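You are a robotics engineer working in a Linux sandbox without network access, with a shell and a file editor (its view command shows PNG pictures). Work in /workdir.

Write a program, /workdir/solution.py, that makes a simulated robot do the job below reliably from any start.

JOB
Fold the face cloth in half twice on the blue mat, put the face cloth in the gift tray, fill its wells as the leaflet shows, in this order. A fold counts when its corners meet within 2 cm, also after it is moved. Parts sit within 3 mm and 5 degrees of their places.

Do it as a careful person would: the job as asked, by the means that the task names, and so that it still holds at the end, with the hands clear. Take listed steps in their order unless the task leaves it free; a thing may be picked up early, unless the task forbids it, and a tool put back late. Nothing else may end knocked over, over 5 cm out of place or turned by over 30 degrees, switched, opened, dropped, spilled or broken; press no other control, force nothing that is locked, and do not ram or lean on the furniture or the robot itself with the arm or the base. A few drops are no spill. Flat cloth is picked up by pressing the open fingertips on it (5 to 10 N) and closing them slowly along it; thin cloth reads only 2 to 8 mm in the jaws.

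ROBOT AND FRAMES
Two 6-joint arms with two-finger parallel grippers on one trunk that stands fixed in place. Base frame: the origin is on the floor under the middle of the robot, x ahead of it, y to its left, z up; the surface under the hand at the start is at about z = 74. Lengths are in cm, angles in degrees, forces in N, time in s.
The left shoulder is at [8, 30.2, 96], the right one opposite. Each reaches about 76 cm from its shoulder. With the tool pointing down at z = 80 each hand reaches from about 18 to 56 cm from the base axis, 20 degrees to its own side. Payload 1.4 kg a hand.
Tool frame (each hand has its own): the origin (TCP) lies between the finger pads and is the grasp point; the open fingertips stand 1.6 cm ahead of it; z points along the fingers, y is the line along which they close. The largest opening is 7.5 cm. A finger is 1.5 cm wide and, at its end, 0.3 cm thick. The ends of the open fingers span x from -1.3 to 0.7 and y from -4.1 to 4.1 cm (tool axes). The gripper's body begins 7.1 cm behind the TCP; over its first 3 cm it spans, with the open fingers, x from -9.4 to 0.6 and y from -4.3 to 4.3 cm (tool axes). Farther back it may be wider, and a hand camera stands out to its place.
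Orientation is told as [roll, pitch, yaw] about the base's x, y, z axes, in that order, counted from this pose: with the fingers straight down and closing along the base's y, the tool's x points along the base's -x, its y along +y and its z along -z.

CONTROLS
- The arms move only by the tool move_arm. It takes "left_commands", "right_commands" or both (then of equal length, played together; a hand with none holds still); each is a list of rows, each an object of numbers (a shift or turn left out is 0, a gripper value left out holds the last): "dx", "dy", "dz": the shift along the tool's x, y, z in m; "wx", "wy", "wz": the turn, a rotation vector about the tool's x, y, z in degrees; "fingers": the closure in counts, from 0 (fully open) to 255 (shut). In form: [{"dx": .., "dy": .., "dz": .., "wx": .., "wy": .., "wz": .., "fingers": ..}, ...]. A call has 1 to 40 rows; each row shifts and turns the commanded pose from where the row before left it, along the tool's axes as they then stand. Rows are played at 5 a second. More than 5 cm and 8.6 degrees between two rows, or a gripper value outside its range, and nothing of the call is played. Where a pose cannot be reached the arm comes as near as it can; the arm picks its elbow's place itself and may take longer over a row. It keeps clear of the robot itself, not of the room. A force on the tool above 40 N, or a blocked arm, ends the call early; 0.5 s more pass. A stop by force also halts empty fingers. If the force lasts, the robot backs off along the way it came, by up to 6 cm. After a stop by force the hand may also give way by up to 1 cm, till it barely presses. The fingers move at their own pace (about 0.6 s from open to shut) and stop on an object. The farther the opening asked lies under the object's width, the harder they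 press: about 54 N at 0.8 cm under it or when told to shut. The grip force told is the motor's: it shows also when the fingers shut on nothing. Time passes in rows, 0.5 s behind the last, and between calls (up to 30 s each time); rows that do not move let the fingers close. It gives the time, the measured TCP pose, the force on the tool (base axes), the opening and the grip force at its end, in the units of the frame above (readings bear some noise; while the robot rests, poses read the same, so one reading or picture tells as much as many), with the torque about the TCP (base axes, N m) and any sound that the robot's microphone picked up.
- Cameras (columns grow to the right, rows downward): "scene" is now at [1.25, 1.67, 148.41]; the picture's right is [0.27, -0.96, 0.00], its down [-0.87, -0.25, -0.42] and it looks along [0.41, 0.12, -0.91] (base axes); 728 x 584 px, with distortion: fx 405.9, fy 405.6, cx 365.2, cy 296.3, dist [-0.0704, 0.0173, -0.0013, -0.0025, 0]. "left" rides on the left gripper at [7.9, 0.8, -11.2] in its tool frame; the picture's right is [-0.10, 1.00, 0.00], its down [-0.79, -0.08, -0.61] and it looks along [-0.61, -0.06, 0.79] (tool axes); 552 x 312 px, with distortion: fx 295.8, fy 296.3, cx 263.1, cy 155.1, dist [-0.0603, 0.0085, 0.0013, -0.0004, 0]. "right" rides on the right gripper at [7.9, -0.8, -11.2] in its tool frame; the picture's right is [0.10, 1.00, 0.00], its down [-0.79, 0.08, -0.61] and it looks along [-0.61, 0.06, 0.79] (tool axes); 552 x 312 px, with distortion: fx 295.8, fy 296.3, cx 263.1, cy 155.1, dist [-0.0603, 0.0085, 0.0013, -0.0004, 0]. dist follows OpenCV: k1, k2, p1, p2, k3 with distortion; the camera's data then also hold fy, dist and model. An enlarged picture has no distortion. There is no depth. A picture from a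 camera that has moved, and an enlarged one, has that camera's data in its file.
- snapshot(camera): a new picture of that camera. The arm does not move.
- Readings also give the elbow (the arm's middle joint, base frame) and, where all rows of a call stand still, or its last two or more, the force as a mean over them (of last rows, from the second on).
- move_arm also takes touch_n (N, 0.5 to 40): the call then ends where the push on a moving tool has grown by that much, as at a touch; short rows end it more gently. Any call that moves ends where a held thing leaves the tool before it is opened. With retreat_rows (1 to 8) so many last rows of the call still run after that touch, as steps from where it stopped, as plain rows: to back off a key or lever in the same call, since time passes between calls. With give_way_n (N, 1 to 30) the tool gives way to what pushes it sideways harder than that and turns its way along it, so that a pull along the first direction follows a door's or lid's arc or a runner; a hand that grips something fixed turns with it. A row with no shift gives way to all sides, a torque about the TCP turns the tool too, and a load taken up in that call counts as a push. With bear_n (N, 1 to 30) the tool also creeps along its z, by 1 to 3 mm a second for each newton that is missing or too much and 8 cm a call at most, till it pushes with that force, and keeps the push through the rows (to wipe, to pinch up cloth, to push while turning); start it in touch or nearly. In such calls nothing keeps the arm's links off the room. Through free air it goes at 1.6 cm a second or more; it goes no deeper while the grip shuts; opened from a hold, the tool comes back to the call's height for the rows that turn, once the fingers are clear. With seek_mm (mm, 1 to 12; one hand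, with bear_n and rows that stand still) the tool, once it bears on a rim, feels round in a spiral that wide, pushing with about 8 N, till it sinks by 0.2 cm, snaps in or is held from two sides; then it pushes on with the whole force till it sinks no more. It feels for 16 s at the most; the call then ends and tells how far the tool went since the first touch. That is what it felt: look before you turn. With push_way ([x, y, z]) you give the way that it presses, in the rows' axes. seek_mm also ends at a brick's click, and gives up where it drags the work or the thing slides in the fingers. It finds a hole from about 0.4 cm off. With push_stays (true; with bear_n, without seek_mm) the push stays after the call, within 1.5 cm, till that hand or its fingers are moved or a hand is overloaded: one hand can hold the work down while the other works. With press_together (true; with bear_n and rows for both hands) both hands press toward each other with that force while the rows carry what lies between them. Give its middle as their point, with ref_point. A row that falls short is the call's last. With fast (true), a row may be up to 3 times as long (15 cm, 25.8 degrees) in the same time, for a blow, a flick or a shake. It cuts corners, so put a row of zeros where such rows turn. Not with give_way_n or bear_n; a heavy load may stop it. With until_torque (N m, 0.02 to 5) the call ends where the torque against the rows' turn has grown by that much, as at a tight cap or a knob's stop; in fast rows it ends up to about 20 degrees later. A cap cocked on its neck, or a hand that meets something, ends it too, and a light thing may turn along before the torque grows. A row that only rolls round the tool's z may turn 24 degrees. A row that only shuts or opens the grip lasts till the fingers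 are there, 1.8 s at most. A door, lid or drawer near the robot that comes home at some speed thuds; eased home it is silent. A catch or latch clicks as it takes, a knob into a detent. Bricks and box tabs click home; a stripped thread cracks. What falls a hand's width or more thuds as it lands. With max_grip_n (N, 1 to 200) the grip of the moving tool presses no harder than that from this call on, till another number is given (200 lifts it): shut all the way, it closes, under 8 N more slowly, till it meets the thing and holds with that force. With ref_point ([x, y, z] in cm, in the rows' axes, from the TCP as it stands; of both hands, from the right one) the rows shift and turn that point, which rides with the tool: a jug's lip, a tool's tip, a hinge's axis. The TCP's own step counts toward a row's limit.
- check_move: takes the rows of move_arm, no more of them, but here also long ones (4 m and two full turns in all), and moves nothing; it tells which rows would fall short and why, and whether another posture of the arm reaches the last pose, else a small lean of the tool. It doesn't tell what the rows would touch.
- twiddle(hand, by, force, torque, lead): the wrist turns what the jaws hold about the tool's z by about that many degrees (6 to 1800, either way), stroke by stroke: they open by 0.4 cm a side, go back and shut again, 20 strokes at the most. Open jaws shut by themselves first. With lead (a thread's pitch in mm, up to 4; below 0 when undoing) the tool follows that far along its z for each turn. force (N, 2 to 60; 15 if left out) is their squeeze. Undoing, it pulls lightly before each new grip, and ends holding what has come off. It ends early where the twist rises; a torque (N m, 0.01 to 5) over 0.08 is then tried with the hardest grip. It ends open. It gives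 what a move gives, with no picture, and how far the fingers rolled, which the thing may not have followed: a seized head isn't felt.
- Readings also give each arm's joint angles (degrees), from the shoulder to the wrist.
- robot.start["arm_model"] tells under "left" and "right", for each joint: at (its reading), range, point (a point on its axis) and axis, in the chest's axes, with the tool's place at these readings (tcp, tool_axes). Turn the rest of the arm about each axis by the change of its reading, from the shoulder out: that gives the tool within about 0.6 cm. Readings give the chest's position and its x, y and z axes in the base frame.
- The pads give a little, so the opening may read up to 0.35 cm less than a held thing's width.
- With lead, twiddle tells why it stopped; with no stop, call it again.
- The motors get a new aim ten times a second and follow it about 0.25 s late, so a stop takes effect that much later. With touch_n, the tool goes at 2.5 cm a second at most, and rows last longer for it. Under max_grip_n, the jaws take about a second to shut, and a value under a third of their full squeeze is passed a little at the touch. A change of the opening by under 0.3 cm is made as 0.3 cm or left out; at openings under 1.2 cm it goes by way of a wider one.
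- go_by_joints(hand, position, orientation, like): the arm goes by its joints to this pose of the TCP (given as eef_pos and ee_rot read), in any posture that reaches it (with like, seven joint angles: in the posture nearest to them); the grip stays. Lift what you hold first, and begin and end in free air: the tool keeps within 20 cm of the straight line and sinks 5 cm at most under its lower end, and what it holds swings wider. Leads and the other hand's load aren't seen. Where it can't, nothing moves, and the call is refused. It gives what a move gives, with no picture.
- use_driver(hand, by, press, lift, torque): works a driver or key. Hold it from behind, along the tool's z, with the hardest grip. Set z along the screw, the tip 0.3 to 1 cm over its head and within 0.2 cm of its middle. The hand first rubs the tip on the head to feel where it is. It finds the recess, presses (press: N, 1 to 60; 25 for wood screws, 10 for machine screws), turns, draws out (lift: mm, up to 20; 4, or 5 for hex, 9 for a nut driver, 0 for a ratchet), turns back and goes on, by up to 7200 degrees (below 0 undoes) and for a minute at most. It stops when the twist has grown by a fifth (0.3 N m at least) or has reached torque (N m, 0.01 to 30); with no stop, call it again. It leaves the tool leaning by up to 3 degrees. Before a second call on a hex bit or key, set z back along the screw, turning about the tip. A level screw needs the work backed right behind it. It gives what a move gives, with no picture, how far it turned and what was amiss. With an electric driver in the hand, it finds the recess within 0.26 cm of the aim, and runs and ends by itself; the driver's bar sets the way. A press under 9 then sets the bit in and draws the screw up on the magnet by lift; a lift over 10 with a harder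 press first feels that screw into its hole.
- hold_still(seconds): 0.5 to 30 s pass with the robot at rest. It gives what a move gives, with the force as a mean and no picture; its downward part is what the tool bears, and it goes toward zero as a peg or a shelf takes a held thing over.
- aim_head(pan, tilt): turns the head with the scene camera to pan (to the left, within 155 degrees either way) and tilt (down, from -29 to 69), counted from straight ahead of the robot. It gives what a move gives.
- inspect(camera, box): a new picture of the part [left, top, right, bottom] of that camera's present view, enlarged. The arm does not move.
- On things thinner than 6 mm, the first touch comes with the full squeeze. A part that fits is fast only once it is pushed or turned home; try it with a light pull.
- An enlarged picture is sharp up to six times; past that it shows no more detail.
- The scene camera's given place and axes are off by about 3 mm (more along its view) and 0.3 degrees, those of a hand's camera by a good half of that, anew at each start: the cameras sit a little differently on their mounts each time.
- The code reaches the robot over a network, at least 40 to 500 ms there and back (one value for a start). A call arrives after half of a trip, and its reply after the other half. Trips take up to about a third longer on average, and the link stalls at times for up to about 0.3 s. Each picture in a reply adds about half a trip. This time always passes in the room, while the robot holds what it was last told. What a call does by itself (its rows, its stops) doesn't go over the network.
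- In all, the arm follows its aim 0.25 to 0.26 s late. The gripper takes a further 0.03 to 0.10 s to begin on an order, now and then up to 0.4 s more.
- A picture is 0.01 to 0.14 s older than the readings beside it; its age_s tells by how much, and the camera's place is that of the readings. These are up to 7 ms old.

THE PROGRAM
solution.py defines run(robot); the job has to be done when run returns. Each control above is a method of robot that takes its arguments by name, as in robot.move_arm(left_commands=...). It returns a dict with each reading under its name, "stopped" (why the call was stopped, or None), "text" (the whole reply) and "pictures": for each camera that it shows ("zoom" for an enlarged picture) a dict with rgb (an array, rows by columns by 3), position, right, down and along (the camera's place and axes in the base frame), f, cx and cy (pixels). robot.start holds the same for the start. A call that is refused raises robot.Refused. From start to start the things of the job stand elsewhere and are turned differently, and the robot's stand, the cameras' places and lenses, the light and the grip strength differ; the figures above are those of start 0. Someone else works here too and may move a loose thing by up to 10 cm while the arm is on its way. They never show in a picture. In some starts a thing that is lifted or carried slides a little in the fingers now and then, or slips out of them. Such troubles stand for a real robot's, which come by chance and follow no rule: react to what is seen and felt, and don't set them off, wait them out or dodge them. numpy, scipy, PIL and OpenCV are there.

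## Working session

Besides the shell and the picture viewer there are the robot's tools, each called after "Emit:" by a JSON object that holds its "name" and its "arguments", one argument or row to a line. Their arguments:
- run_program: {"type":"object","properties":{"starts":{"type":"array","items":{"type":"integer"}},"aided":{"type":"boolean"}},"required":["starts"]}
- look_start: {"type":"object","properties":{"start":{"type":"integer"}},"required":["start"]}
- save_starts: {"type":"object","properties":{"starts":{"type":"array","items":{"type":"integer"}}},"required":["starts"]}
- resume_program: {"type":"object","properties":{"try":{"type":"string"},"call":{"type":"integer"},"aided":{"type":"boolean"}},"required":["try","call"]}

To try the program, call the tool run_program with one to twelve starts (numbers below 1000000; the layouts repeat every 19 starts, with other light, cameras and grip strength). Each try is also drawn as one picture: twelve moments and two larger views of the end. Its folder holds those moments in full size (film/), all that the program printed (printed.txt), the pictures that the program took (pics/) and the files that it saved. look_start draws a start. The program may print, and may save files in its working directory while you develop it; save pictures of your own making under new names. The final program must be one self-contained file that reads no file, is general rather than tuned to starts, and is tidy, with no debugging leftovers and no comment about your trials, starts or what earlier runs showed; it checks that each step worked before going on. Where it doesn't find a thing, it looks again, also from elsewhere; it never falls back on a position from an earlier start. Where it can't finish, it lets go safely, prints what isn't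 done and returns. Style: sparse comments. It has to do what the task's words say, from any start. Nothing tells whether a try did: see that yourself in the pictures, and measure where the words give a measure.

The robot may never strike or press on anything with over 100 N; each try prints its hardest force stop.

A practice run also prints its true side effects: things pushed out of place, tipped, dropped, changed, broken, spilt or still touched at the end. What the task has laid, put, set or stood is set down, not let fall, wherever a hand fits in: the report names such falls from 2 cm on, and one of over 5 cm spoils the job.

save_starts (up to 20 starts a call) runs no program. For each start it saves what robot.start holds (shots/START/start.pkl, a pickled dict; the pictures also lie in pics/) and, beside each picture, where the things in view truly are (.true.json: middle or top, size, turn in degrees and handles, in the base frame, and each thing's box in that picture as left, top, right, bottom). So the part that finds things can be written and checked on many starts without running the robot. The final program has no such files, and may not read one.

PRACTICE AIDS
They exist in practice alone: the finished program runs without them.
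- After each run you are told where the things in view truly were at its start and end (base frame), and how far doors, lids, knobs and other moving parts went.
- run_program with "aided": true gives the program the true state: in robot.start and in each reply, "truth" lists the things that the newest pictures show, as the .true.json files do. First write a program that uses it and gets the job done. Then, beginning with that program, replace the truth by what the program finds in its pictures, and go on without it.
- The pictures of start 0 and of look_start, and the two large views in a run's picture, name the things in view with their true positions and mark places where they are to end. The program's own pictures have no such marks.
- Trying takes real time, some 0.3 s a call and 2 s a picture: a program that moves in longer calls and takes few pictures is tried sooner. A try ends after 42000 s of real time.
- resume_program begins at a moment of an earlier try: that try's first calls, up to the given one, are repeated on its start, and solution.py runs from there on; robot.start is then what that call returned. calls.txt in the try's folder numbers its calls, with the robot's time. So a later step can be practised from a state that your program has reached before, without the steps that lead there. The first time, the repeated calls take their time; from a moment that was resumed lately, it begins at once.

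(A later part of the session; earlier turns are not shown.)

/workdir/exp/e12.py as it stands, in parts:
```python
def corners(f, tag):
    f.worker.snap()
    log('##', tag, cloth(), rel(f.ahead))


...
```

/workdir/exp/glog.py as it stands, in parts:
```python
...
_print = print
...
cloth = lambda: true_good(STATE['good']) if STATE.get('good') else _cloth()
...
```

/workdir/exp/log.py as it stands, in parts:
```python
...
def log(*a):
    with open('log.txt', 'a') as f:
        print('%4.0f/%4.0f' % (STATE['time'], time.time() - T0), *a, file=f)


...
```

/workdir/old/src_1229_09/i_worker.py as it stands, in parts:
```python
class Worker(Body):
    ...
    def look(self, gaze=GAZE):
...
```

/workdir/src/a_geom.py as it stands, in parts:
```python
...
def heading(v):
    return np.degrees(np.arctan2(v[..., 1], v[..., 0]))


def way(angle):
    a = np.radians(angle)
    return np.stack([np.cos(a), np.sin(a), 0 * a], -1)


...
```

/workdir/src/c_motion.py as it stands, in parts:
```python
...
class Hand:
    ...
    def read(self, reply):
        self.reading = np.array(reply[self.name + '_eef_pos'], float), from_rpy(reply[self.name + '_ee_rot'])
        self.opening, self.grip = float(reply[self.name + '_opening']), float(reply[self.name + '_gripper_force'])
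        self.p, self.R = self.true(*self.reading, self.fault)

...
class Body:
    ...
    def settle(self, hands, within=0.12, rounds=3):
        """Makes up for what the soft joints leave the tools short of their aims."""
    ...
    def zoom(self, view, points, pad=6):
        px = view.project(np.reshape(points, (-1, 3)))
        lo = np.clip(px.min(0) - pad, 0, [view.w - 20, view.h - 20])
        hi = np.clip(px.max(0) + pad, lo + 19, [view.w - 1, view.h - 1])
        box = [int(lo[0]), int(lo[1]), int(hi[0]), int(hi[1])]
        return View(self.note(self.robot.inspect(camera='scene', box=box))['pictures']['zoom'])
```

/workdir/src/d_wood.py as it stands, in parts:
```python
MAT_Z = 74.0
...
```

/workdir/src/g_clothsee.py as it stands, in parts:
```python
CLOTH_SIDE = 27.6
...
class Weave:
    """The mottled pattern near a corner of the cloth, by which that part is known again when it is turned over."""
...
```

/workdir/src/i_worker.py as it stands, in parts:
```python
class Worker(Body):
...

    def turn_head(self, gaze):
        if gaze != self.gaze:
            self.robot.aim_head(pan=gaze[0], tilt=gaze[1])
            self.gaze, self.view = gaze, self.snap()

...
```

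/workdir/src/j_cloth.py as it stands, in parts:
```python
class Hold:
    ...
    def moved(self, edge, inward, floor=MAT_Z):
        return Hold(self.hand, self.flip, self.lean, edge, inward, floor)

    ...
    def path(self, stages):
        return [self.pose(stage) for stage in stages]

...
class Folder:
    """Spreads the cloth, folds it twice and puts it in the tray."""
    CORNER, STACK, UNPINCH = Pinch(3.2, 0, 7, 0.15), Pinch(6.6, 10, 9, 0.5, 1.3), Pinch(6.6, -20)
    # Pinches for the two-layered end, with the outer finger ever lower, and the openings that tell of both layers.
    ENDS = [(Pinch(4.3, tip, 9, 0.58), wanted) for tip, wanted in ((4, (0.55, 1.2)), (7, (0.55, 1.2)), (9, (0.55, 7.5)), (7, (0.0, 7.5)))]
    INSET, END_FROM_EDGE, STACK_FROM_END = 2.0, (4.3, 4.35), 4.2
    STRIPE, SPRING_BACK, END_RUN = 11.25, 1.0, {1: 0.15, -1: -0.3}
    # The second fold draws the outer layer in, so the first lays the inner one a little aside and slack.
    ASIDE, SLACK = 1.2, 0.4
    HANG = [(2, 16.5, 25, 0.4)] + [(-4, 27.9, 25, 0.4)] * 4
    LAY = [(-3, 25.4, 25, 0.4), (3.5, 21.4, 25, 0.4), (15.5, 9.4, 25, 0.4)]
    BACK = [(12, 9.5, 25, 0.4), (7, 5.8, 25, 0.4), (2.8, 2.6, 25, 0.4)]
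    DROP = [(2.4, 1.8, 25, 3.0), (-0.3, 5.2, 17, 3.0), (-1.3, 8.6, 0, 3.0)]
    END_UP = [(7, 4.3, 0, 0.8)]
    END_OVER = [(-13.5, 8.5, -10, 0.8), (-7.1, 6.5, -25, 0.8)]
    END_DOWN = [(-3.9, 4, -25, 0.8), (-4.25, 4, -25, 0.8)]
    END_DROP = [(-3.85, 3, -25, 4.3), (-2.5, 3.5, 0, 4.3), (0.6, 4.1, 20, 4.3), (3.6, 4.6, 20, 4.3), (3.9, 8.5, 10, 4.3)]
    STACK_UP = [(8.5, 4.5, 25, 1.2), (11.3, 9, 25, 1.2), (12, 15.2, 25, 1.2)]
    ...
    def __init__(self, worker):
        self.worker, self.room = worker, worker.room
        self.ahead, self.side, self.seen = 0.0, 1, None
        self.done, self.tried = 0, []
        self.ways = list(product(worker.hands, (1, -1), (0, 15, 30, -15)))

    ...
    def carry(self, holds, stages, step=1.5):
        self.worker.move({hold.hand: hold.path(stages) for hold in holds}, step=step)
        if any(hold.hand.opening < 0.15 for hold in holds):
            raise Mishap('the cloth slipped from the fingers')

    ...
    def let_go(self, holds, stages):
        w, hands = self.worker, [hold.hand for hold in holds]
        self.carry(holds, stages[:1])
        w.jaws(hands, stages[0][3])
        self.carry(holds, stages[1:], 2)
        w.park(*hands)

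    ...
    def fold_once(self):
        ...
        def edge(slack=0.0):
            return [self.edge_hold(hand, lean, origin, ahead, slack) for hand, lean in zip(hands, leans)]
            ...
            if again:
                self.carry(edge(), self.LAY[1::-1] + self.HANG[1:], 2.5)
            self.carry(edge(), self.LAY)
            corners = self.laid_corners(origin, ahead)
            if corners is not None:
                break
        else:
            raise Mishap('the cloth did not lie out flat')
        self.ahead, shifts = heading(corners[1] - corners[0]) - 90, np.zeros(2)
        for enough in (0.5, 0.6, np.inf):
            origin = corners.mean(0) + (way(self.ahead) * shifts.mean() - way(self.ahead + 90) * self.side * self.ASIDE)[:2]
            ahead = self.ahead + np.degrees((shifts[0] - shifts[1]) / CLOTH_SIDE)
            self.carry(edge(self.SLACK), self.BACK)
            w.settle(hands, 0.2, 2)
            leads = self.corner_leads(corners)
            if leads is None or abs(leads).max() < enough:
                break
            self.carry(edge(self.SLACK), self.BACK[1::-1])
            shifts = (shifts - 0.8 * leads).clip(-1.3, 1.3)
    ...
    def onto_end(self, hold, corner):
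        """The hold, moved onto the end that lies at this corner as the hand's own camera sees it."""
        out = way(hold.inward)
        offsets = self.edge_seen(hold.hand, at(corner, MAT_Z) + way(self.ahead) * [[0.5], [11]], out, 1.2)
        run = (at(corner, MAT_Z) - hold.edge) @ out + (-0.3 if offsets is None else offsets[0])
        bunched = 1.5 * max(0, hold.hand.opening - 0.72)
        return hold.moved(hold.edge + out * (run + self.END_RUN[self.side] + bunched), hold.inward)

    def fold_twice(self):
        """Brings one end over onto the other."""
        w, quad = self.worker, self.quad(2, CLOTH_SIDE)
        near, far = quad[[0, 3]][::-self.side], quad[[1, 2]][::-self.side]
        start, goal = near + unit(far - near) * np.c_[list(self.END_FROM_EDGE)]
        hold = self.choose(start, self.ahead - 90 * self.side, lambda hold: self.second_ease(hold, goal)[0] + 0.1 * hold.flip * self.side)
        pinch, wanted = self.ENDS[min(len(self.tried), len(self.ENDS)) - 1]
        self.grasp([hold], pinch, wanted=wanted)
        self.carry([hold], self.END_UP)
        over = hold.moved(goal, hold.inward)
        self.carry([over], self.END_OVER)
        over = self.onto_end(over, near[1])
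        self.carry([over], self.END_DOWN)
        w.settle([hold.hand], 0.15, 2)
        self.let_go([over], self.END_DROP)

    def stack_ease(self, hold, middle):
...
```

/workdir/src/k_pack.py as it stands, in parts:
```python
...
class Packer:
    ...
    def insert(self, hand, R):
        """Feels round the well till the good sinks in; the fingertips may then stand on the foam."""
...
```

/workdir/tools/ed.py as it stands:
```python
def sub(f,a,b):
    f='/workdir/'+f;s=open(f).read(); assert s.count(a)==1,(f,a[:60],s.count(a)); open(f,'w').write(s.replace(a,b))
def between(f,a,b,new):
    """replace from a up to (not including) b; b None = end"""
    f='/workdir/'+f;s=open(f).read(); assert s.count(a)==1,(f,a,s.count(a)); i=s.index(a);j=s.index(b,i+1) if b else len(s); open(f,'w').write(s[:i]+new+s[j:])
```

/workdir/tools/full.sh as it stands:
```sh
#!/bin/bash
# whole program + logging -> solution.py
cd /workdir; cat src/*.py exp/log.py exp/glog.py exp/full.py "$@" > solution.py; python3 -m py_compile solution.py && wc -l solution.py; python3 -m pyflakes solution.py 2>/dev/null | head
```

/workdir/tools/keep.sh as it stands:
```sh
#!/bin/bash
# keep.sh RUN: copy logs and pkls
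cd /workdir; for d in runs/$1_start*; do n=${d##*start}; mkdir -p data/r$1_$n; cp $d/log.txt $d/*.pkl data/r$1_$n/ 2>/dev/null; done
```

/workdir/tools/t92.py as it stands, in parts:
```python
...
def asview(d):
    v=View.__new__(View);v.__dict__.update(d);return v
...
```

```bash
cd /workdir && python3 - <<'E'
import sys; sys.path.insert(0,'tools')
from ed import sub
f='src/j_cloth.py'
sub(f,"""        self.carry([over], self.END_OVER)
        over = self.onto_end(over, near[1])
        self.carry([over], self.END_DOWN)
        w.settle([hold.hand], 0.15, 2)
        self.let_go([over], self.END_DROP)
""","""        self.carry([over], self.END_OVER)
        self.let_go([self.lay_end(self.onto_end(over, near[1]), near[1])], self.END_DROP)
""")
sub(f,"""    def fold_twice(self):
        \"\"\"Brings one end over onto the other.\"\"\"
        w, quad = self.worker, self.quad(2, CLOTH_SIDE)
""","""    def inwards(self, side):
        \"\"\"The cloth's axes from its right (1) or left (-1) near corner.\"\"\"
        return np.array([way(self.ahead), way(self.ahead + 90 * side)])[:, :2]

    def lay_end(self, hold, corner):
        \"\"\"Lowers the held end, and does so anew with a shift while the cloth's pattern shows that it would miss this corner.\"\"\"
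        w, axes, shift, stages = self.worker, self.inwards(self.side), np.zeros(2), self.END_DOWN
        for enough in (0.17, 0.22, 0.3, np.inf):
            there = hold.moved(hold.edge[:2] + shift @ axes, hold.inward)
            self.carry([there], stages)
            w.settle([hold.hand], 0.15, 2)
            offset = self.weave.offset(w.look, corner, axes, MAT_Z + 2.8)
            if offset is None:
                break
            change = ((self.END_AIM - offset) * [0.4, 1] - shift * [0.45, 0]) @ [[1, 0.45], [0, 1]]
            if abs(change).max() < enough:
                break
            shift, stages = (shift + change).clip(-1.5, 1.5), self.END_OVER[::-1] + self.END_OVER[1:] + self.END_DOWN
        return there

    def fold_twice(self):
        \"\"\"Brings one end over onto the other.\"\"\"
        quad = self.quad(2, CLOTH_SIDE)
""")
sub(f,"""        self.ahead, shifts = heading(corners[1] - corners[0]) - 90, np.zeros(2)
""","""        self.ahead, shifts = heading(corners[1] - corners[0]) - 90, np.zeros(2)
        self.weave = Weave(w.look, corners[::self.side][1], self.inwards(-self.side))
""")
sub(f,"self.ahead, self.side, self.seen = 0.0, 1, None","self.ahead, self.side, self.seen, self.weave = 0.0, 1, None, None")
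sub(f,"    ASIDE, SLACK = 1.2, 0.4\n","    ASIDE, SLACK, END_AIM = 1.2, 0.4, (-0.3, 0.78)\n")
sub('src/i_worker.py',"    def turn_head(self, gaze):","    def look(self, points):\n        return self.zoom(self.view, points, 1)\n\n    def turn_head(self, gaze):")
E
cat exp/cloth.py; cat tools/dry1.txt; cat tools/dry.py | head -60
```

```text
def _run(robot):
    w = Worker(robot)
    f = Folder(w)
    w.get_ready()
    f.fold_and_pack()
Folder.STACK.least=0;Folder.ENDS=[(Pinch(4.3,4,9,0),(0,7))]
Worker.tray_moved=lambda s,h=():False
Folder.unmoved=lambda s:True
w.snap=lambda h=None:asview(w.d['scene'],View)
L=[]
def lc(s,o,a):
    L[:]=[o+way(a+90*k)[:2]*14 for k in (-1,1)];return np.array(L)
Folder.laid_corners=lc
it=iter([np.array([1.,2.]),np.array([0.,0.]),np.array([1.,1.])])
Folder.corner_leads=lambda s,c:next(it)
f.fold_once();_print('fold1',w.robot.calls,w.robot.rows,f.side,f.ahead,L)
o=way(f.ahead)[:2]
Folder.quad=lambda s,n,l:np.array([L[0],L[0]+15*o,L[1]+15*o,L[1]])
it2=iter([np.array([.5,.5]),np.array([.6,.5])]*19)
_es=Folder.edge_seen
def es(s,*a):
    _es(s,*a);return next(it2)
Folder.edge_seen=es
f.fold_twice();_print('fold2',w.robot.calls,w.robot.rows)
m=np.mean(L,0);a,b=(L[0],m) if f.side>0 else (m,L[1])
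Folder.quad=lambda s,n,l:np.array([a,a+15*o,b+15*o,b])
Folder.check_in_tray=lambda s:None
f.to_tray();_print('tray',w.robot.calls,w.robot.rows)
"""dry run of solution.py's experiment functions on the fake robot: dry.py 'code using w, f'"""
import sys,os; sys.path.insert(0,'/workdir/tools')
exec(open('/workdir/tools/fake.py').read())
w=worker(int(sys.argv[2]) if len(sys.argv)>2 else 0)
os.makedirs('/tmp/dry',exist_ok=True); os.chdir('/tmp/dry'); open('log.txt','w')
_mv=Robot.move_arm
def mv(s,**k):
    o=_mv(s,**k); o.update(left_force=[0,0,0],right_force=[0,0,0],text='',time=0); return o
Robot.move_arm=mv
load('z_run'); src=open('/workdir/solution.py').read()
exec(src[src.index('import pickle, time, traceback'):])
remember(dict(truth=w.d['truth'])); f=Folder(w)
exec(sys.argv[1]); _print(open('log.txt').read()[-1500:])
```

```bash
cd /workdir && cat >> exp/full.py <<'E'
_offset = Weave.offset


def weave_offset(self, look, corner, axes, z):
    out = _offset(self, look, corner, axes, z)
    log('## weave', 'none' if out is None else '%.2f %.2f' % tuple(out), cloth())
    return out


Weave.offset = weave_offset
E
python3 - <<'E'
s=open('/workdir/tools/dry1.txt').read()
s=s.replace("Folder.unmoved=","w.zoom=lambda *a:asview(w.d['scene'],View)\nFolder.unmoved=").replace("f.fold_twice();","_print(f.weave.offset(w.look,L[0],f.inwards(1),76));it3=iter([np.array([1.,0.]),np.array([0.3,.7]),None]);Weave.offset=lambda *a:next(it3)\nf.fold_twice();")
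open('/workdir/tools/dry1.txt','w').write(s)
E
tools/full.sh exp/cloth.py && python3 tools/dry.py "$(cat tools/dry1.txt)" 0 2>&1 | cut -c1-150 | head -12; grep -A22 "onto_end" /tmp/dry/log.txt | cut -c1-90
```

```text
2581 solution.py
Traceback (most recent call last):
  File "/workdir/tools/dry.py", line 13, in <module>
    exec(sys.argv[1]); _print(open('log.txt').read()[-1500:])
    ~~~~^^^^^^^^^^^^^
  File "<string>", line 12, in <module>
  File "<string>", line 164, in wrapper
  File "j_cloth", line 299, in fold_once
  File "j_cloth", line 261, in free_corners
Mishap: two corners of the cloth could not be got at
```

```bash
cd /workdir && sed -i 's/^w.zoom=lambda/w.look=lambda/' tools/dry1.txt && python3 tools/dry.py "$(cat tools/dry1.txt)" 0 2>&1 | cut -c1-150 | head -5; grep -A12 "onto_end" /tmp/dry/log.txt | cut -c1-90
```

```text
fold1 25 247 1 0.0 [array([28.5,  8.8]), array([28.5, 36.8])]
None
fold2 40 366
tray 57 490
  4.9 84.1] e[0 0 0] Fz0 o4.30 
   0/  10     onto_end 0.75
   0/  10    5r  l[32.8 11.6 79.5] e[0 0 0] Fz0 o0.40 
   0/  10    17r  l[32.2 12.1 79.5] e[0 0 0] Fz0 o0.40 
   0/  10    1r  l[32.2 11.7 78.5] e[0 0 0] Fz0 o0.40 
   0/  10    1r  l[32.2 11.7 78.5] e[0 0 0] Fz0 o4.30 
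   0/  10    12r  l[32.2  4.9 84.1] e[0 0 0] Fz0 o4.30 
   0/  10    24r  l[-8.5 59.7 99. ] e[0 0 0] Fz0 o4.30 
   0/  10 == fold_twice [[46.9,34.5,74.4],[40.1,27.3,74.3],[44.8,13.0,74.3],[54.4,34.1,74.
   0/  11    1r  r[ 25.7 -43.8  98. ] e[0 0 0] Fz0 o7.50 
   0/  11    20r  r[31.1 12.4 80.2] e[0 0 0] Fz0 o7.50 
   0/  11     sighted right 0.50 [28.5 12.9 74. ] 0 lean 15
   0/  11 > pinch
   0/  11    1r  r[30.6 12.4 77.5] e[0 0 0] Fz0 o7.50 
```

Emit:
{"name": "run_program", "arguments": {
  "starts": [346,348,349,350,351,352,353,354,358,359,361,362],
  "aided": true
}}

```text
start 346: the program ran to its end; ended at 292 s after 164 calls; force stops 0; side effects: none; picture: runs/042_start346/film.png
truly, at the start (base frame, cm): face cloth middle [38.9, 7.5, 76.0], its own corners [[41.4, 14.5, 74.3], [33.5, 8.8, 74.3], [36.0, -6.6, 74.3], [49.2, 13.2, 74.4]], 35% lying open; blue mat top [52.2, 12.0, 74.0], turned 90.0 degrees; gift tray top [28.5, -18.9, 74.5], turned 98.0 degrees; gift tray middle [35.0, -18.0, 75.4], turned -82.0 degrees; bath oil bottle middle [27.8, 30.5, 77.8], turned 175.0 degrees; balm tin middle [36.3, 29.6, 75.4], turned -171.0 degrees; bath fizzer middle [40.6, 51.4, 76.5], turned -91.0 degrees; lilac soap middle [27.6, 53.6, 77.2], turned -163.0 degrees; nail brush middle [34.5, 36.7, 76.6], turned 157.0 degrees; goods board middle [35.8, 45.3, 74.4], turned -90.0 degrees
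truly, at the end (base frame, cm): face cloth middle [28.9, -19.0, 75.7], its own corners [[22.7, -25.7, 76.6], [22.9, -25.6, 74.8], [23.6, -26.6, 75.3], [22.3, -26.3, 75.9]], 27% lying open; blue mat top [52.2, 12.0, 74.0], turned 90.0 degrees; gift tray top [28.5, -18.9, 74.5], turned 98.0 degrees; gift tray middle [35.0, -18.0, 75.4], turned -82.0 degrees; bath oil bottle middle [27.8, 30.5, 77.8], turned 175.0 degrees; balm tin middle [36.3, 29.6, 75.4], turned -171.0 degrees; bath fizzer middle [40.6, 51.4, 76.5], turned -91.0 degrees; lilac soap middle [27.6, 53.6, 77.2], turned -163.0 degrees; nail brush middle [34.5, 36.7, 76.6], turned 157.0 degrees

start 348: the program ran to its end; ended at 264 s after 147 calls; force stops 0; side effects: none; picture: runs/042_start348/film.png
truly, at the start (base frame, cm): face cloth middle [38.9, 13.5, 76.2], its own corners [[39.0, 21.3, 74.7], [33.6, 13.0, 74.3], [41.7, -0.3, 74.3], [46.5, 21.3, 74.5]], 33% lying open; blue mat top [52.2, 12.0, 74.0], turned 90.0 degrees; gift tray top [30.9, -19.9, 74.5], turned 79.0 degrees; gift tray middle [37.2, -21.2, 75.4], turned -101.0 degrees; bath oil bottle middle [32.7, 29.2, 77.8], turned 142.0 degrees; balm tin middle [43.3, 27.7, 75.4], turned -120.0 degrees; bath fizzer middle [25.2, 49.8, 76.5], turned -57.0 degrees; lilac soap middle [39.6, 53.9, 77.2], turned -158.0 degrees; nail brush middle [43.2, 45.7, 76.6], turned 8.0 degrees; goods board middle [37.8, 46.6, 74.4], turned -83.0 degrees
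truly, at the end (base frame, cm): face cloth middle [29.9, -19.5, 75.7], its own corners [[22.1, -21.8, 76.8], [21.0, -22.2, 74.8], [21.0, -23.4, 75.4], [21.2, -23.2, 76.3]], 27% lying open; blue mat top [52.2, 12.0, 74.0], turned 90.0 degrees; gift tray top [30.9, -19.9, 74.5], turned 79.0 degrees; gift tray middle [37.2, -21.2, 75.4], turned -101.0 degrees; bath oil bottle middle [32.7, 29.2, 77.8], turned 142.0 degrees; balm tin middle [43.3, 27.7, 75.4], turned -120.0 degrees; bath fizzer middle [25.2, 49.8, 76.5], turned -57.0 degrees; lilac soap middle [39.6, 53.9, 77.2], turned -158.0 degrees; nail brush middle [36.8, 48.6, 76.6], turned 8.0 degrees

start 349: the program ran to its end; ended at 296 s after 148 calls; force stops 0; side effects: none; picture: runs/042_start349/film.png
truly, at the start (base frame, cm): face cloth middle [35.1, 10.2, 76.2], its own corners [[35.1, 17.6, 74.3], [30.1, 9.0, 74.3], [39.6, -3.3, 74.3], [41.7, 18.8, 74.4]], 33% lying open; blue mat top [52.2, 17.0, 74.0], turned 90.0 degrees; gift tray top [29.7, -16.2, 74.5], turned 91.0 degrees; gift tray middle [36.2, -16.1, 75.4], turned -89.0 degrees; bath oil bottle middle [37.0, 46.6, 78.7], turned 50.0 degrees; balm tin middle [39.7, 32.8, 75.4], turned -127.0 degrees; bath fizzer middle [46.6, 59.9, 76.1], turned 124.0 degrees; lilac soap middle [38.8, 58.1, 77.2], turned -35.0 degrees; nail brush middle [29.2, 39.3, 76.4], turned 116.0 degrees; goods board middle [35.3, 49.9, 74.4], turned -94.0 degrees
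truly, at the end (base frame, cm): face cloth middle [29.4, -16.2, 75.7], its own corners [[22.7, -21.7, 76.6], [22.6, -22.5, 74.8], [23.1, -22.8, 75.4], [22.9, -23.3, 76.0]], 26% lying open; blue mat top [52.2, 17.0, 74.0], turned 90.0 degrees; gift tray top [29.7, -16.2, 74.5], turned 91.0 degrees; gift tray middle [36.2, -16.1, 75.4], turned -89.0 degrees; bath oil bottle middle [37.0, 46.6, 78.7], turned 50.0 degrees; balm tin middle [39.7, 32.8, 75.4], turned -127.0 degrees; bath fizzer middle [46.6, 59.9, 76.1], turned 124.0 degrees; lilac soap middle [38.8, 58.1, 77.2], turned -35.0 degrees; nail brush middle [29.2, 39.3, 76.4], turned 116.0 degrees

start 350: the program ran to its end; ended at 333 s after 160 calls; force stops 0; side effects: none; picture: runs/042_start350/film.png
truly, at the start (base frame, cm): face cloth middle [34.2, 9.8, 76.2], its own corners [[36.8, 16.9, 74.8], [28.9, 10.5, 74.3], [31.7, -4.2, 74.3], [43.5, 15.4, 74.4]], 33% lying open; blue mat top [52.2, 12.0, 74.0], turned 90.0 degrees; gift tray top [32.2, -21.6, 74.5], turned 91.0 degrees; gift tray middle [38.7, -21.5, 75.4], turned -89.0 degrees; bath oil bottle middle [42.5, 29.4, 77.8], turned 71.0 degrees; balm tin middle [32.7, 27.6, 75.4], turned 137.0 degrees; bath fizzer middle [20.2, 55.8, 76.2], turned -132.0 degrees; lilac soap middle [43.5, 55.9, 77.0], turned -76.0 degrees; nail brush middle [24.9, 33.7, 76.3], turned -118.0 degrees; goods board middle [34.2, 45.4, 74.4], turned -91.0 degrees
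truly, at the end (base frame, cm): face cloth middle [31.7, -21.9, 75.7], its own corners [[25.0, -27.4, 76.6], [25.2, -27.9, 74.8], [25.6, -28.8, 75.3], [24.6, -28.3, 75.9]], 26% lying open; blue mat top [52.2, 12.0, 74.0], turned 90.0 degrees; gift tray top [32.2, -21.6, 74.5], turned 91.0 degrees; gift tray middle [38.7, -21.5, 75.4], turned -89.0 degrees; bath oil bottle middle [42.5, 29.4, 77.8], turned 71.0 degrees; balm tin middle [32.7, 27.6, 75.4], turned 137.0 degrees; bath fizzer middle [20.2, 55.8, 76.2], turned -132.0 degrees; lilac soap middle [43.5, 55.9, 77.0], turned -76.0 degrees; nail brush middle [24.9, 33.7, 76.3], turned -118.0 degrees

start 351: the program ran to its end; ended at 264 s after 145 calls; force stops 0; side effects: none; picture: runs/042_start351/film.png
truly, at the start (base frame, cm): face cloth middle [39.0, 22.8, 76.0], its own corners [[40.0, 30.3, 74.4], [33.3, 22.9, 74.3], [39.5, 8.5, 74.3], [47.5, 30.5, 74.4]], 35% lying open; blue mat top [52.2, 27.0, 74.0], turned 90.0 degrees; gift tray top [29.3, -0.3, 74.5], turned 70.0 degrees; gift tray middle [35.4, -2.5, 75.4], turned -110.0 degrees; bath oil bottle middle [41.9, 60.7, 78.7], turned 41.0 degrees; balm tin middle [44.7, 43.9, 75.4], turned -49.0 degrees; bath fizzer middle [18.2, 61.1, 76.1], turned 58.0 degrees; lilac soap middle [29.8, 70.7, 77.0], turned 80.0 degrees; nail brush middle [31.8, 53.6, 76.6], turned 55.0 degrees; goods board middle [33.0, 60.0, 74.4], turned -90.0 degrees
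truly, at the end (base frame, cm): face cloth middle [28.8, 0.3, 75.8], its own corners [[20.8, -3.3, 76.6], [20.5, -3.6, 74.8], [20.8, -4.0, 75.3], [20.9, -5.0, 75.9]], 26% lying open; blue mat top [52.2, 27.0, 74.0], turned 90.0 degrees; gift tray top [29.3, -0.3, 74.5], turned 70.0 degrees; gift tray middle [35.4, -2.5, 75.4], turned -110.0 degrees; bath oil bottle middle [41.9, 60.7, 78.7], turned 41.0 degrees; balm tin middle [44.7, 43.9, 75.4], turned -49.0 degrees; bath fizzer middle [18.2, 61.1, 76.1], turned 58.0 degrees; lilac soap middle [29.8, 70.7, 77.0], turned 80.0 degrees; nail brush middle [31.8, 53.6, 76.6], turned 55.0 degrees; teal t-shirt middle [37.2, -74.0, 76.2], its own corners (two of the hem, then the upper outer ends) [[32.1, -76.3, 74.3], [37.6, -73.4, 74.2], [40.4, -80.2, 74.1], [32.8, -62.5, 74.1]], the middle of its top edge [41.7, -70.5, 74.2], 22% lying open

start 352: the program ran to its end; ended at 439 s after 214 calls; force stops 0; side effects: none; picture: runs/042_start352/film.png
truly, at the start (base frame, cm): face cloth middle [41.5, 27.1, 76.3], its own corners [[46.2, 32.0, 74.3], [37.2, 29.1, 74.3], [36.1, 14.2, 74.3], [51.7, 30.0, 74.4]], 31% lying open; blue mat top [62.2, 27.0, 74.0], turned 90.0 degrees; gift tray top [40.9, -1.0, 74.5], turned 73.0 degrees; gift tray middle [47.1, -3.0, 75.4], turned -107.0 degrees; bath oil bottle middle [43.0, 58.2, 78.7], turned -131.0 degrees; balm tin middle [35.7, 51.4, 76.3], turned -60.0 degrees; bath fizzer middle [42.0, 64.5, 76.5], turned 114.0 degrees; lilac soap middle [49.3, 65.7, 77.2], turned 178.0 degrees; nail brush middle [44.5, 48.3, 76.4], turned 105.0 degrees; goods board middle [43.5, 59.6, 74.4], turned -91.0 degrees
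truly, at the end (base frame, cm): face cloth middle [39.9, -0.3, 75.9], its own corners [[31.7, -2.5, 76.7], [31.0, -2.3, 74.8], [31.0, -3.6, 75.2], [31.1, -2.9, 76.0]], 26% lying open; blue mat top [62.2, 27.0, 74.0], turned 90.0 degrees; gift tray top [40.9, -1.0, 74.5], turned 73.0 degrees; gift tray middle [47.1, -3.0, 75.4], turned -107.0 degrees; bath oil bottle middle [43.0, 58.2, 78.7], turned -131.0 degrees; balm tin middle [35.7, 51.4, 76.3], turned -60.0 degrees; bath fizzer middle [42.0, 64.5, 76.5], turned 114.0 degrees; lilac soap middle [49.3, 65.7, 77.2], turned 178.0 degrees; nail brush middle [44.5, 48.3, 76.4], turned 105.0 degrees; teal t-shirt middle [47.2, -74.0, 76.2], its own corners (two of the hem, then the upper outer ends) [[42.1, -76.3, 74.3], [47.6, -73.4, 74.2], [50.4, -80.2, 74.1], [42.8, -62.5, 74.1]], the middle of its top edge [51.7, -70.5, 74.2], 22% lying open
Trying again, as the left fingers did not catch the cloth well.

start 353: the program ran to its end; ended at 277 s after 149 calls; force stops 0; side effects: none; picture: runs/042_start353/film.png
truly, at the start (base frame, cm): face cloth middle [38.2, 19.2, 76.2], its own corners [[37.5, 26.8, 74.3], [33.0, 17.9, 74.3], [42.8, 5.7, 74.3], [44.3, 28.2, 74.5]], 33% lying open; blue mat top [52.2, 17.0, 74.0], turned 90.0 degrees; gift tray top [26.0, -17.0, 74.5], turned 88.0 degrees; gift tray middle [32.5, -17.3, 75.4], turned -92.0 degrees; bath oil bottle middle [44.3, 44.1, 78.7], turned -103.0 degrees; balm tin middle [29.5, 42.0, 76.3], turned 19.0 degrees; bath fizzer middle [22.0, 57.6, 76.5], turned 40.0 degrees; lilac soap middle [44.4, 57.4, 77.2], turned 151.0 degrees; nail brush middle [44.8, 32.7, 75.7], turned 145.0 degrees; goods board middle [32.6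, 49.1, 74.4], turned -88.0 degrees
truly, at the end (base frame, cm): face cloth middle [25.6, -17.3, 75.7], its own corners [[18.7, -22.1, 76.6], [18.3, -22.9, 74.8], [18.4, -23.4, 75.3], [19.0, -23.7, 75.9]], 26% lying open; blue mat top [52.2, 17.0, 74.0], turned 90.0 degrees; gift tray top [26.0, -17.0, 74.5], turned 88.0 degrees; gift tray middle [32.5, -17.3, 75.4], turned -92.0 degrees; bath oil bottle middle [44.3, 44.1, 78.7], turned -103.0 degrees; balm tin middle [29.5, 42.0, 76.3], turned 19.0 degrees; bath fizzer middle [22.0, 57.6, 76.5], turned 40.0 degrees; lilac soap middle [44.4, 57.4, 77.2], turned 151.0 degrees; nail brush middle [44.8, 32.7, 75.7], turned 145.0 degrees

start 354: the program ran to its end; ended at 319 s after 183 calls; force stops 0; side effects: none; picture: runs/042_start354/film.png
truly, at the start (base frame, cm): face cloth middle [40.4, 30.4, 76.3], its own corners [[40.1, 38.1, 74.3], [35.7, 29.2, 74.3], [44.3, 16.9, 74.3], [46.4, 39.0, 74.5]], 31% lying open; blue mat top [62.2, 32.0, 74.0], turned 90.0 degrees; gift tray top [36.2, 0.3, 74.5], turned 95.0 degrees; gift tray middle [42.7, 0.9, 75.4], turned -85.0 degrees; bath oil bottle middle [53.3, 61.0, 78.7], turned 32.0 degrees; balm tin middle [53.8, 47.2, 75.4], turned -156.0 degrees; bath fizzer middle [31.8, 69.5, 76.1], turned -31.0 degrees; lilac soap middle [45.6, 70.9, 77.2], turned 24.0 degrees; nail brush middle [40.8, 48.1, 75.7], turned -12.0 degrees; goods board middle [46.9, 66.5, 74.4], turned -83.0 degrees
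truly, at the end (base frame, cm): face cloth middle [36.0, 0.4, 75.7], its own corners [[29.4, -4.7, 77.1], [28.9, -4.9, 74.8], [28.7, -5.8, 75.2], [29.2, -6.6, 76.0]], 27% lying open; blue mat top [62.2, 32.0, 74.0], turned 90.0 degrees; gift tray top [36.2, 0.3, 74.5], turned 95.0 degrees; gift tray middle [42.7, 0.9, 75.4], turned -85.0 degrees; bath oil bottle middle [53.3, 61.0, 78.7], turned 32.0 degrees; balm tin middle [53.8, 47.2, 75.4], turned -156.0 degrees; bath fizzer middle [31.8, 69.5, 76.1], turned -31.0 degrees; lilac soap middle [45.6, 70.9, 77.2], turned 24.0 degrees; nail brush middle [40.8, 48.1, 75.7], turned -12.0 degrees; teal t-shirt middle [47.2, -69.0, 76.2], its own corners (two of the hem, then the upper outer ends) [[42.2, -71.3, 74.3], [47.6, -68.4, 74.2], [50.5, -75.2, 74.1], [42.8, -57.5, 74.1]], the middle of its top edge [51.7, -65.5, 74.2], 22% lying open

start 358: the program ran to its end; ended at 230 s after 140 calls; force stops 0; side effects: none; picture: runs/042_start358/film.png
truly, at the start (base frame, cm): face cloth middle [34.6, 18.7, 76.3], its own corners [[35.7, 26.1, 74.6], [29.8, 18.2, 74.3], [36.5, 4.6, 74.3], [41.9, 26.3, 74.4]], 31% lying open; blue mat top [52.2, 17.0, 74.0], turned 90.0 degrees; gift tray top [26.8, -15.3, 74.5], turned 94.0 degrees; gift tray middle [33.3, -14.8, 75.4], turned -86.0 degrees; bath oil bottle middle [36.0, 32.5, 77.8], turned -102.0 degrees; balm tin middle [28.3, 32.9, 75.4], turned -1.0 degrees; bath fizzer middle [18.6, 51.9, 76.5], turned 138.0 degrees; lilac soap middle [26.0, 55.2, 77.2], turned 159.0 degrees; nail brush middle [43.2, 37.1, 76.3], turned -54.0 degrees; goods board middle [31.5, 48.8, 74.4], turned -90.0 degrees
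truly, at the end (base frame, cm): face cloth middle [26.1, -15.3, 75.7], its own corners [[19.8, -20.9, 76.9], [19.5, -21.7, 74.8], [19.4, -21.8, 75.4], [19.6, -22.4, 76.1]], 27% lying open; blue mat top [52.2, 17.0, 74.0], turned 90.0 degrees; gift tray top [26.8, -15.3, 74.5], turned 94.0 degrees; gift tray middle [33.3, -14.8, 75.4], turned -86.0 degrees; bath oil bottle middle [36.0, 32.5, 77.8], turned -102.0 degrees; balm tin middle [28.3, 32.9, 75.4], turned -1.0 degrees; bath fizzer middle [18.6, 51.9, 76.5], turned 138.0 degrees; lilac soap middle [26.0, 55.2, 77.2], turned 159.0 degrees; nail brush middle [43.2, 37.1, 76.3], turned -54.0 degrees

start 359: the program ran to its end; ended at 267 s after 145 calls; force stops 0; side effects: none; picture: runs/042_start359/film.png
truly, at the start (base frame, cm): face cloth middle [36.9, 30.5, 76.2], its own corners [[37.7, 38.4, 74.3], [31.8, 30.2, 74.3], [37.8, 16.3, 74.3], [45.7, 37.4, 74.4]], 33% lying open; blue mat top [52.2, 27.0, 74.0], turned 90.0 degrees; gift tray top [26.8, -3.8, 74.5], turned 77.0 degrees; gift tray middle [33.2, -5.3, 75.4], turned -103.0 degrees; bath oil bottle middle [28.2, 43.5, 77.8], turned -30.0 degrees; balm tin middle [37.8, 44.8, 75.4], turned -28.0 degrees; bath fizzer middle [25.2, 70.7, 76.1], turned -118.0 degrees; lilac soap middle [35.9, 64.0, 77.2], turned -123.0 degrees; nail brush middle [33.9, 54.8, 76.6], turned 46.0 degrees; goods board middle [33.0, 60.0, 74.4], turned -90.0 degrees
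truly, at the end (base frame, cm): face cloth middle [27.1, -2.4, 75.9], its own corners [[22.5, 3.8, 74.8], [20.0, 4.1, 75.6], [21.1, 4.8, 74.8], [23.0, 5.6, 74.8]], 27% lying open; blue mat top [52.2, 27.0, 74.0], turned 90.0 degrees; gift tray top [26.8, -3.8, 74.5], turned 77.0 degrees; gift tray middle [33.2, -5.3, 75.4], turned -103.0 degrees; bath oil bottle middle [28.2, 43.5, 77.8], turned -30.0 degrees; balm tin middle [37.8, 44.8, 75.4], turned -28.0 degrees; bath fizzer middle [25.2, 70.7, 76.1], turned -118.0 degrees; lilac soap middle [35.9, 64.0, 77.2], turned -123.0 degrees; nail brush middle [33.9, 54.8, 76.6], turned 46.0 degrees; teal t-shirt middle [37.2, -74.0, 76.2], its own corners (two of the hem, then the upper outer ends) [[32.2, -76.3, 74.3], [37.6, -73.4, 74.2], [40.5, -80.2, 74.1], [32.8, -62.5, 74.1]], the middle of its top edge [41.7, -70.5, 74.2], 22% lying open

start 361: the program ran to its end; ended at 247 s after 145 calls; force stops 0; side effects: none; picture: runs/042_start361/film.png
truly, at the start (base frame, cm): face cloth middle [45.6, 27.1, 76.1], its own corners [[46.8, 34.6, 74.4], [40.1, 27.3, 74.3], [44.8, 13.0, 74.3], [54.4, 34.2, 74.4]], 34% lying open; blue mat top [57.2, 22.0, 74.0], turned 90.0 degrees; gift tray top [37.0, -9.6, 74.5], turned 95.0 degrees; gift tray middle [43.5, -9.1, 75.4], turned -85.0 degrees; bath oil bottle middle [40.7, 49.9, 78.7], turned -36.0 degrees; balm tin middle [43.0, 42.6, 75.4], turned 86.0 degrees; bath fizzer middle [44.4, 63.6, 76.5], turned 33.0 degrees; lilac soap middle [51.5, 64.0, 77.2], turned -8.0 degrees; nail brush middle [48.8, 44.2, 76.2], turned -83.0 degrees; goods board middle [40.8, 57.4, 74.4], turned -93.0 degrees
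truly, at the end (base frame, cm): face cloth middle [37.2, -9.8, 75.7], its own corners [[30.6, -15.0, 76.9], [31.1, -16.5, 74.8], [31.6, -17.1, 75.2], [30.6, -16.9, 75.8]], 27% lying open; blue mat top [57.2, 22.0, 74.0], turned 90.0 degrees; gift tray top [37.0, -9.6, 74.5], turned 95.0 degrees; gift tray middle [43.5, -9.1, 75.4], turned -85.0 degrees; bath oil bottle middle [40.7, 49.9, 78.7], turned -36.0 degrees; balm tin middle [43.0, 42.6, 75.4], turned 86.0 degrees; bath fizzer middle [44.4, 63.6, 76.5], turned 33.0 degrees; lilac soap middle [51.5, 64.0, 77.2], turned -8.0 degrees; nail brush middle [48.8, 44.2, 76.2], turned -83.0 degrees; teal t-shirt middle [42.2, -79.0, 76.2], its own corners (two of the hem, then the upper outer ends) [[37.2, -81.3, 74.3], [42.6, -78.4, 74.2], [45.5, -85.2, 74.1], [37.8, -67.5, 74.1]], the middle of its top edge [46.8, -75.5, 74.2], 22% lying open

start 362: the program ran to its end; ended at 275 s after 153 calls; force stops 0; side effects: none; picture: runs/042_start362/film.png
truly, at the start (base frame, cm): face cloth middle [34.3, 17.5, 76.2], its own corners [[35.4, 25.1, 74.8], [28.9, 17.5, 74.3], [34.0, 3.3, 74.3], [42.2, 24.9, 74.4]], 33% lying open; blue mat top [52.2, 22.0, 74.0], turned 90.0 degrees; gift tray top [28.3, -13.9, 74.5], turned 93.0 degrees; gift tray middle [34.8, -13.6, 75.4], turned -87.0 degrees; bath oil bottle middle [30.9, 39.8, 77.8], turned 45.0 degrees; balm tin middle [29.3, 50.2, 76.3], turned 160.0 degrees; lilac soap middle [44.6, 64.3, 77.2], turned 126.0 degrees; nail brush middle [42.6, 43.8, 76.4], turned 56.0 degrees; goods board middle [33.0, 55.0, 74.4], turned -90.0 degrees
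truly, at the end (base frame, cm): face cloth middle [27.7, -13.8, 75.7], its own corners [[20.4, -18.1, 76.9], [19.9, -18.7, 74.8], [20.1, -19.4, 75.3], [20.1, -20.0, 76.0]], 27% lying open; blue mat top [52.2, 22.0, 74.0], turned 90.0 degrees; gift tray top [28.3, -13.9, 74.5], turned 93.0 degrees; gift tray middle [34.8, -13.6, 75.4], turned -87.0 degrees; bath oil bottle middle [30.9, 39.8, 77.8], turned 45.0 degrees; balm tin middle [29.3, 50.2, 76.3], turned 160.0 degrees; bath fizzer middle [21.6, 63.4, 76.5], turned 139.0 degrees; lilac soap middle [44.6, 64.3, 77.2], turned 126.0 degrees; nail brush middle [42.6, 43.8, 76.4], turned 56.0 degrees; teal t-shirt middle [37.2, -79.0, 76.2], its own corners (two of the hem, then the upper outer ends) [[32.1, -81.3, 74.3], [37.6, -78.4, 74.2], [40.4, -85.2, 74.1], [32.8, -67.5, 74.1]], the middle of its top edge [41.7, -75.5, 74.2], 22% lying open
```

```bash
cd /workdir; tools/keep.sh 042; python3 tools/t76.py 042 2>&1 | cut -c1-170; for d in data/r042_*; do echo -n "${d: -3} "; grep "## weave" $d/log.txt | awk '{i=1; while($i!="weave") i++; printf "(%s %s) ", $(i+1), $(i+2)}' | cut -c1-100; echo; done
```

```text
042_346 one [ 0.2   1.02 -0.62  1.25] mat [-0.1  1.  -1.   0.8 -0.3  0.1] 1.3 d [ 0.7  0.1  0.3 -0.2  0.1  0. ] 1.3
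042_348 one [ 0.11  0.89 -0.13  0.62] mat [-0.3  0.8 -0.2  1.   0.1 -0.3] 1.4 d [ 0.5  0.3  0.6 -0.1  0.9 -0.3] 1.9
042_349 one [0.31 0.8  0.   0.6 ] mat [-0.1  0.9 -0.2  1.4 -0.5 -0.2] 1.6 d [ 0.6 -0.6  0.5 -0.6  0.6 -0.6] 1.6
042_350 one [ 0.55  1.28 -0.55  1.22] mat [ 0.3  1.4 -0.1  1.5  0.9  0.8] 1.5 d [ 0.1 -0.5 -0.5 -1.1 -1.1 -1.3] 1.5
042_351 one [0.49 1.01 0.08 1.1 ] mat [-0.2  0.9  0.4  1.8 -0.   0.1] 1.8 d [ 0.6 -0.6  0.5 -0.7  0.2 -0.5] 1.7
042_352 one [ 0.39  1.53 -0.14  1.99] mat [-0.   1.6 -0.1  1.  -0.2  0.3] 1.6 d [ 0.4 -0.4  0.3 -0.4  0.9 -0.3] 1.3
042_353 one [0.11 1.   0.11 0.9 ] mat [-0.2  0.9  0.1  1.3 -0.  -0.1] 1.4 d [ 0.3 -0.4  0.6 -0.5  0.4 -0.7] 1.6
042_354 one [ 0.24  1.56 -0.06  1.51] mat [ 0.2  1.3 -0.   2.   0.8  0.4] 2.0 d [-0.4 -0.5  0.2 -0.3 -0.3 -0.6] 1.9
042_358 one [ 0.28  0.91 -0.22  1.  ] mat [-0.2  0.9 -0.4  1.4 -0.3  0.1] 1.5 d [ 0.1 -0.8  0.5 -0.7  0.6 -0.9] 1.5
042_359 one [ 1.77  1.63 -0.23  1.7 ] mat [ 1.6  1.5 -0.1  0.9 -0.   0.9] 2.2 d [-1.5  0.3 -1.5 -0.2 -2.5 -1.2] 3.4
042_361 one [0.41 0.99 0.02 1.6 ] mat [ 0.   1.  -0.4  1.2  0.4 -0.3] 1.7 d [ 0.4 -0.4 -0.1 -0.8 -0.8 -1.2] 2.3
042_362 one [ 0.39  1.18 -0.12  1.11] mat [-0.   0.9  0.2  2.   0.1  0.3] 2.0 d [ 0.2 -0.2 -0.1 -0.7  0.4 -0.9] 1.9
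mat [ 0.07  1.1  -0.15  1.36  0.08  0.17] [0.48 0.27 0.33 0.39 0.42 0.37]
d [ 0.17 -0.29  0.11 -0.53 -0.04 -0.7 ] [0.58 0.35 0.57 0.29 0.96 0.39]
now (np.float64(0.5358785339370056), np.float64(0.4444444444444444), np.float64(1.9441088401706965))
static lead, moving lead, aside, end shift, end run [-0.4   0.07  0.16 -0.29  0.13] (np.float64(0.5050030592664156), np.float64(0.4166666666666667), np.float64(1.88509247
346 (-0.63 0.56) (-0.42 1.26) (-0.63 0.77) 

348 (0.07 -0.84) (-0.56 1.09) (-0.14 0.84) 

349 (-0.21 0.00) (-0.42 1.33) (-0.42 0.91) 

350 (-0.35 0.63) 

351 (0.01 0.47) (0.01 1.17) (-0.06 0.68) 

352 (-0.14 0.07) (0.35 1.43) (-0.21 0.49) (0.64 0.78) 

353 (-0.28 -0.28) (-0.63 1.37) (-0.28 0.84) 

354 (0.85 1.27) (0.14 1.29) (0.00 0.87) 

358 (-0.49 0.70) 

359 (0.22 0.82) (0.36 0.68) 

361 (0.64 1.55) (-0.28 1.01) 

362 (-0.49 0.63) (-0.21 1.57) (-0.28 0.45) (-0.49 0.98) 
```

```bash
cd /workdir
for d in data/r042_359 data/r039_302 data/r038_283 data/r040_321; do echo $d; grep "< plan_spread\|< corner_leads\|sighted\|== fold\|== to_tray" $d/log.txt | cut -c11-190; done
```

```text
data/r042_359
< plan_spread (array([36., 22.]), np.float64(0.0), [30, 10], np.int64(-1))
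    sighted right -0.28 [39.3 17.4 74. ] 118 lean 30
    sighted left -0.73 [45.4 35.5 74. ] -183 lean 10
< corner_leads [-0.7  0.2]
< corner_leads [-0.3  0.3]
== fold_once [[32.5,36.9,74.3],[33.5,9.4,74.4],[33.3,11.1,76.1],[34.3,38.5,75.7]] o0.51 t76.1 -1 2-1(-0.2 1.7) 3-0(1.8 1.6) max 2.4
    sighted left -0.45 [37.5  9.4 74. ] 90 lean 0
== fold_twice [[32.6,37.1,74.3],[32.6,38.0,76.4],[32.5,38.0,74.8],[34.2,38.6,74.6]] o0.27 t77.6 -1 1-0(0.0 0.9) 2-1(-0.1 0.0) 3-0(1.6 1.5) 3-2(1.7 0.6) max 2.2
    sighted left 1.33 [32.4 33.6 74. ] -2 lean 15
== to_tray [[22.5,3.8,74.8],[20.0,4.1,75.6],[21.1,4.8,74.8],[23.0,5.6,74.8]] o0.27 t77.7 -1 1-0(-2.5 0.3) 2-1(1.1 0.7) 3-0(0.5 1.8) 3-2(1.9 0.8) max 3.4
data/r039_302
< plan_spread (array([33., 22.]), np.float64(0.0), [30, 10], np.int64(-1))
    sighted right -0.00 [39.1 17.2 74. ] 119 lean 30
    sighted left -0.43 [45.  35.6 74. ] -183 lean 10
< corner_leads [-0.4  0.1]
== fold_once [[30.8,36.8,74.3],[30.6,9.3,74.4],[30.2,10.6,76.1],[31.8,37.8,75.7]] o0.51 t76.1 -1 2-1(-0.4 1.3) 3-0(1.0 1.0) max 1.4
    sighted left -0.22 [34.2  8.9 74. ] 89 lean 0
== fold_twice [[30.6,36.3,74.3],[30.9,37.2,76.6],[30.5,37.8,75.1],[31.5,37.4,74.7]] o0.27 t77.6 -1 1-0(0.3 0.9) 2-1(-0.4 0.6) 3-0(0.9 1.1) 3-2(1.0 -0.4) max 1.5
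    sighted left 0.78 [30.1 33.1 74. ] -1 lean 15
== to_tray [[21.1,3.0,74.8],[20.1,3.8,76.2],[20.3,4.6,75.0],[21.7,4.3,74.9]] o0.27 t77.6 -1 1-0(-1.0 0.8) 2-1(0.2 0.8) 3-0(0.6 1.3) 3-2(1.4 -0.3) max 1.8
data/r038_283
< plan_spread (array([33., 22.]), np.float64(0.0), [30, 10], np.int64(-1))
    sighted right -0.21 [38.7 16.6 74. ] 118 lean 30
    sighted left -0.67 [44.9 34.9 74. ] -184 lean 10
< corner_leads [0.4 0.2]
== fold_once [[30.6,37.6,74.3],[32.2,10.2,74.4],[31.8,11.7,76.0],[32.2,39.0,75.7]] o0.53 t76.0 -1 2-1(-0.4 1.5) 3-0(1.6 1.4) max 2.1
    sighted left -0.26 [35.6  9.6 74. ] 92 lean 0
== fold_twice [[30.6,37.6,74.3],[30.7,38.2,76.6],[30.5,38.2,75.1],[32.0,38.9,74.7]] o0.27 t77.4 -1 1-0(0.1 0.6) 2-1(-0.2 0.0) 3-0(1.4 1.3) 3-2(1.5 0.6) max 1.9
    sighted left 1.10 [30.1 33.5 74. ] 1 lean 15
== to_tray [[21.9,3.8,74.8],[21.0,4.4,75.8],[21.3,4.6,74.8],[23.0,5.4,74.8]] o0.25 t77.5 -1 1-0(-0.9 0.7) 2-1(0.3 0.2) 3-0(1.2 1.5) 3-2(1.7 0.7) max 2.2
data/r040_321
< plan_spread (array([36., 25.]), np.float64(0.0), [30, 10], np.int64(1))
    sighted right -0.27 [39.6 17.6 74. ] 118 lean 30
    sighted left -0.68 [45.6 35.9 74. ] -184 lean 10
< corner_leads [ 0.7 -0.1]
< corner_leads [0.6 0.3]
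== fold_once [[32.7,38.9,74.3],[32.8,11.5,74.3],[33.0,10.7,76.1],[33.2,37.7,75.7]] o0.53 t76.1 1 2-1(0.2 -0.8) 3-0(0.5 -1.2) max 1.3
    sighted left 1.17 [36.8 38.7 74. ] -91 lean 0
== fold_twice [[32.4,11.4,76.3],[32.8,11.5,74.3],[32.5,10.7,75.0],[33.0,10.1,75.8]] o0.27 t77.6 1 1-0(0.4 0.1) 2-1(-0.3 -0.8) 3-0(0.6 -1.3) 3-2(0.5 -0.6) max 1.4
    sighted left 1.15 [33.  14.6 74. ] 4 lean 30
== to_tray [[18.9,-7.4,76.3],[18.0,-6.3,74.8],[19.3,-8.0,75.1],[19.2,-8.8,75.6]] o0.26 t78.3 1 1-0(-0.9 1.1) 2-1(1.3 -1.7) 3-0(0.3 -1.4) 3-2(-0.1 -0.8) max 2.8
```

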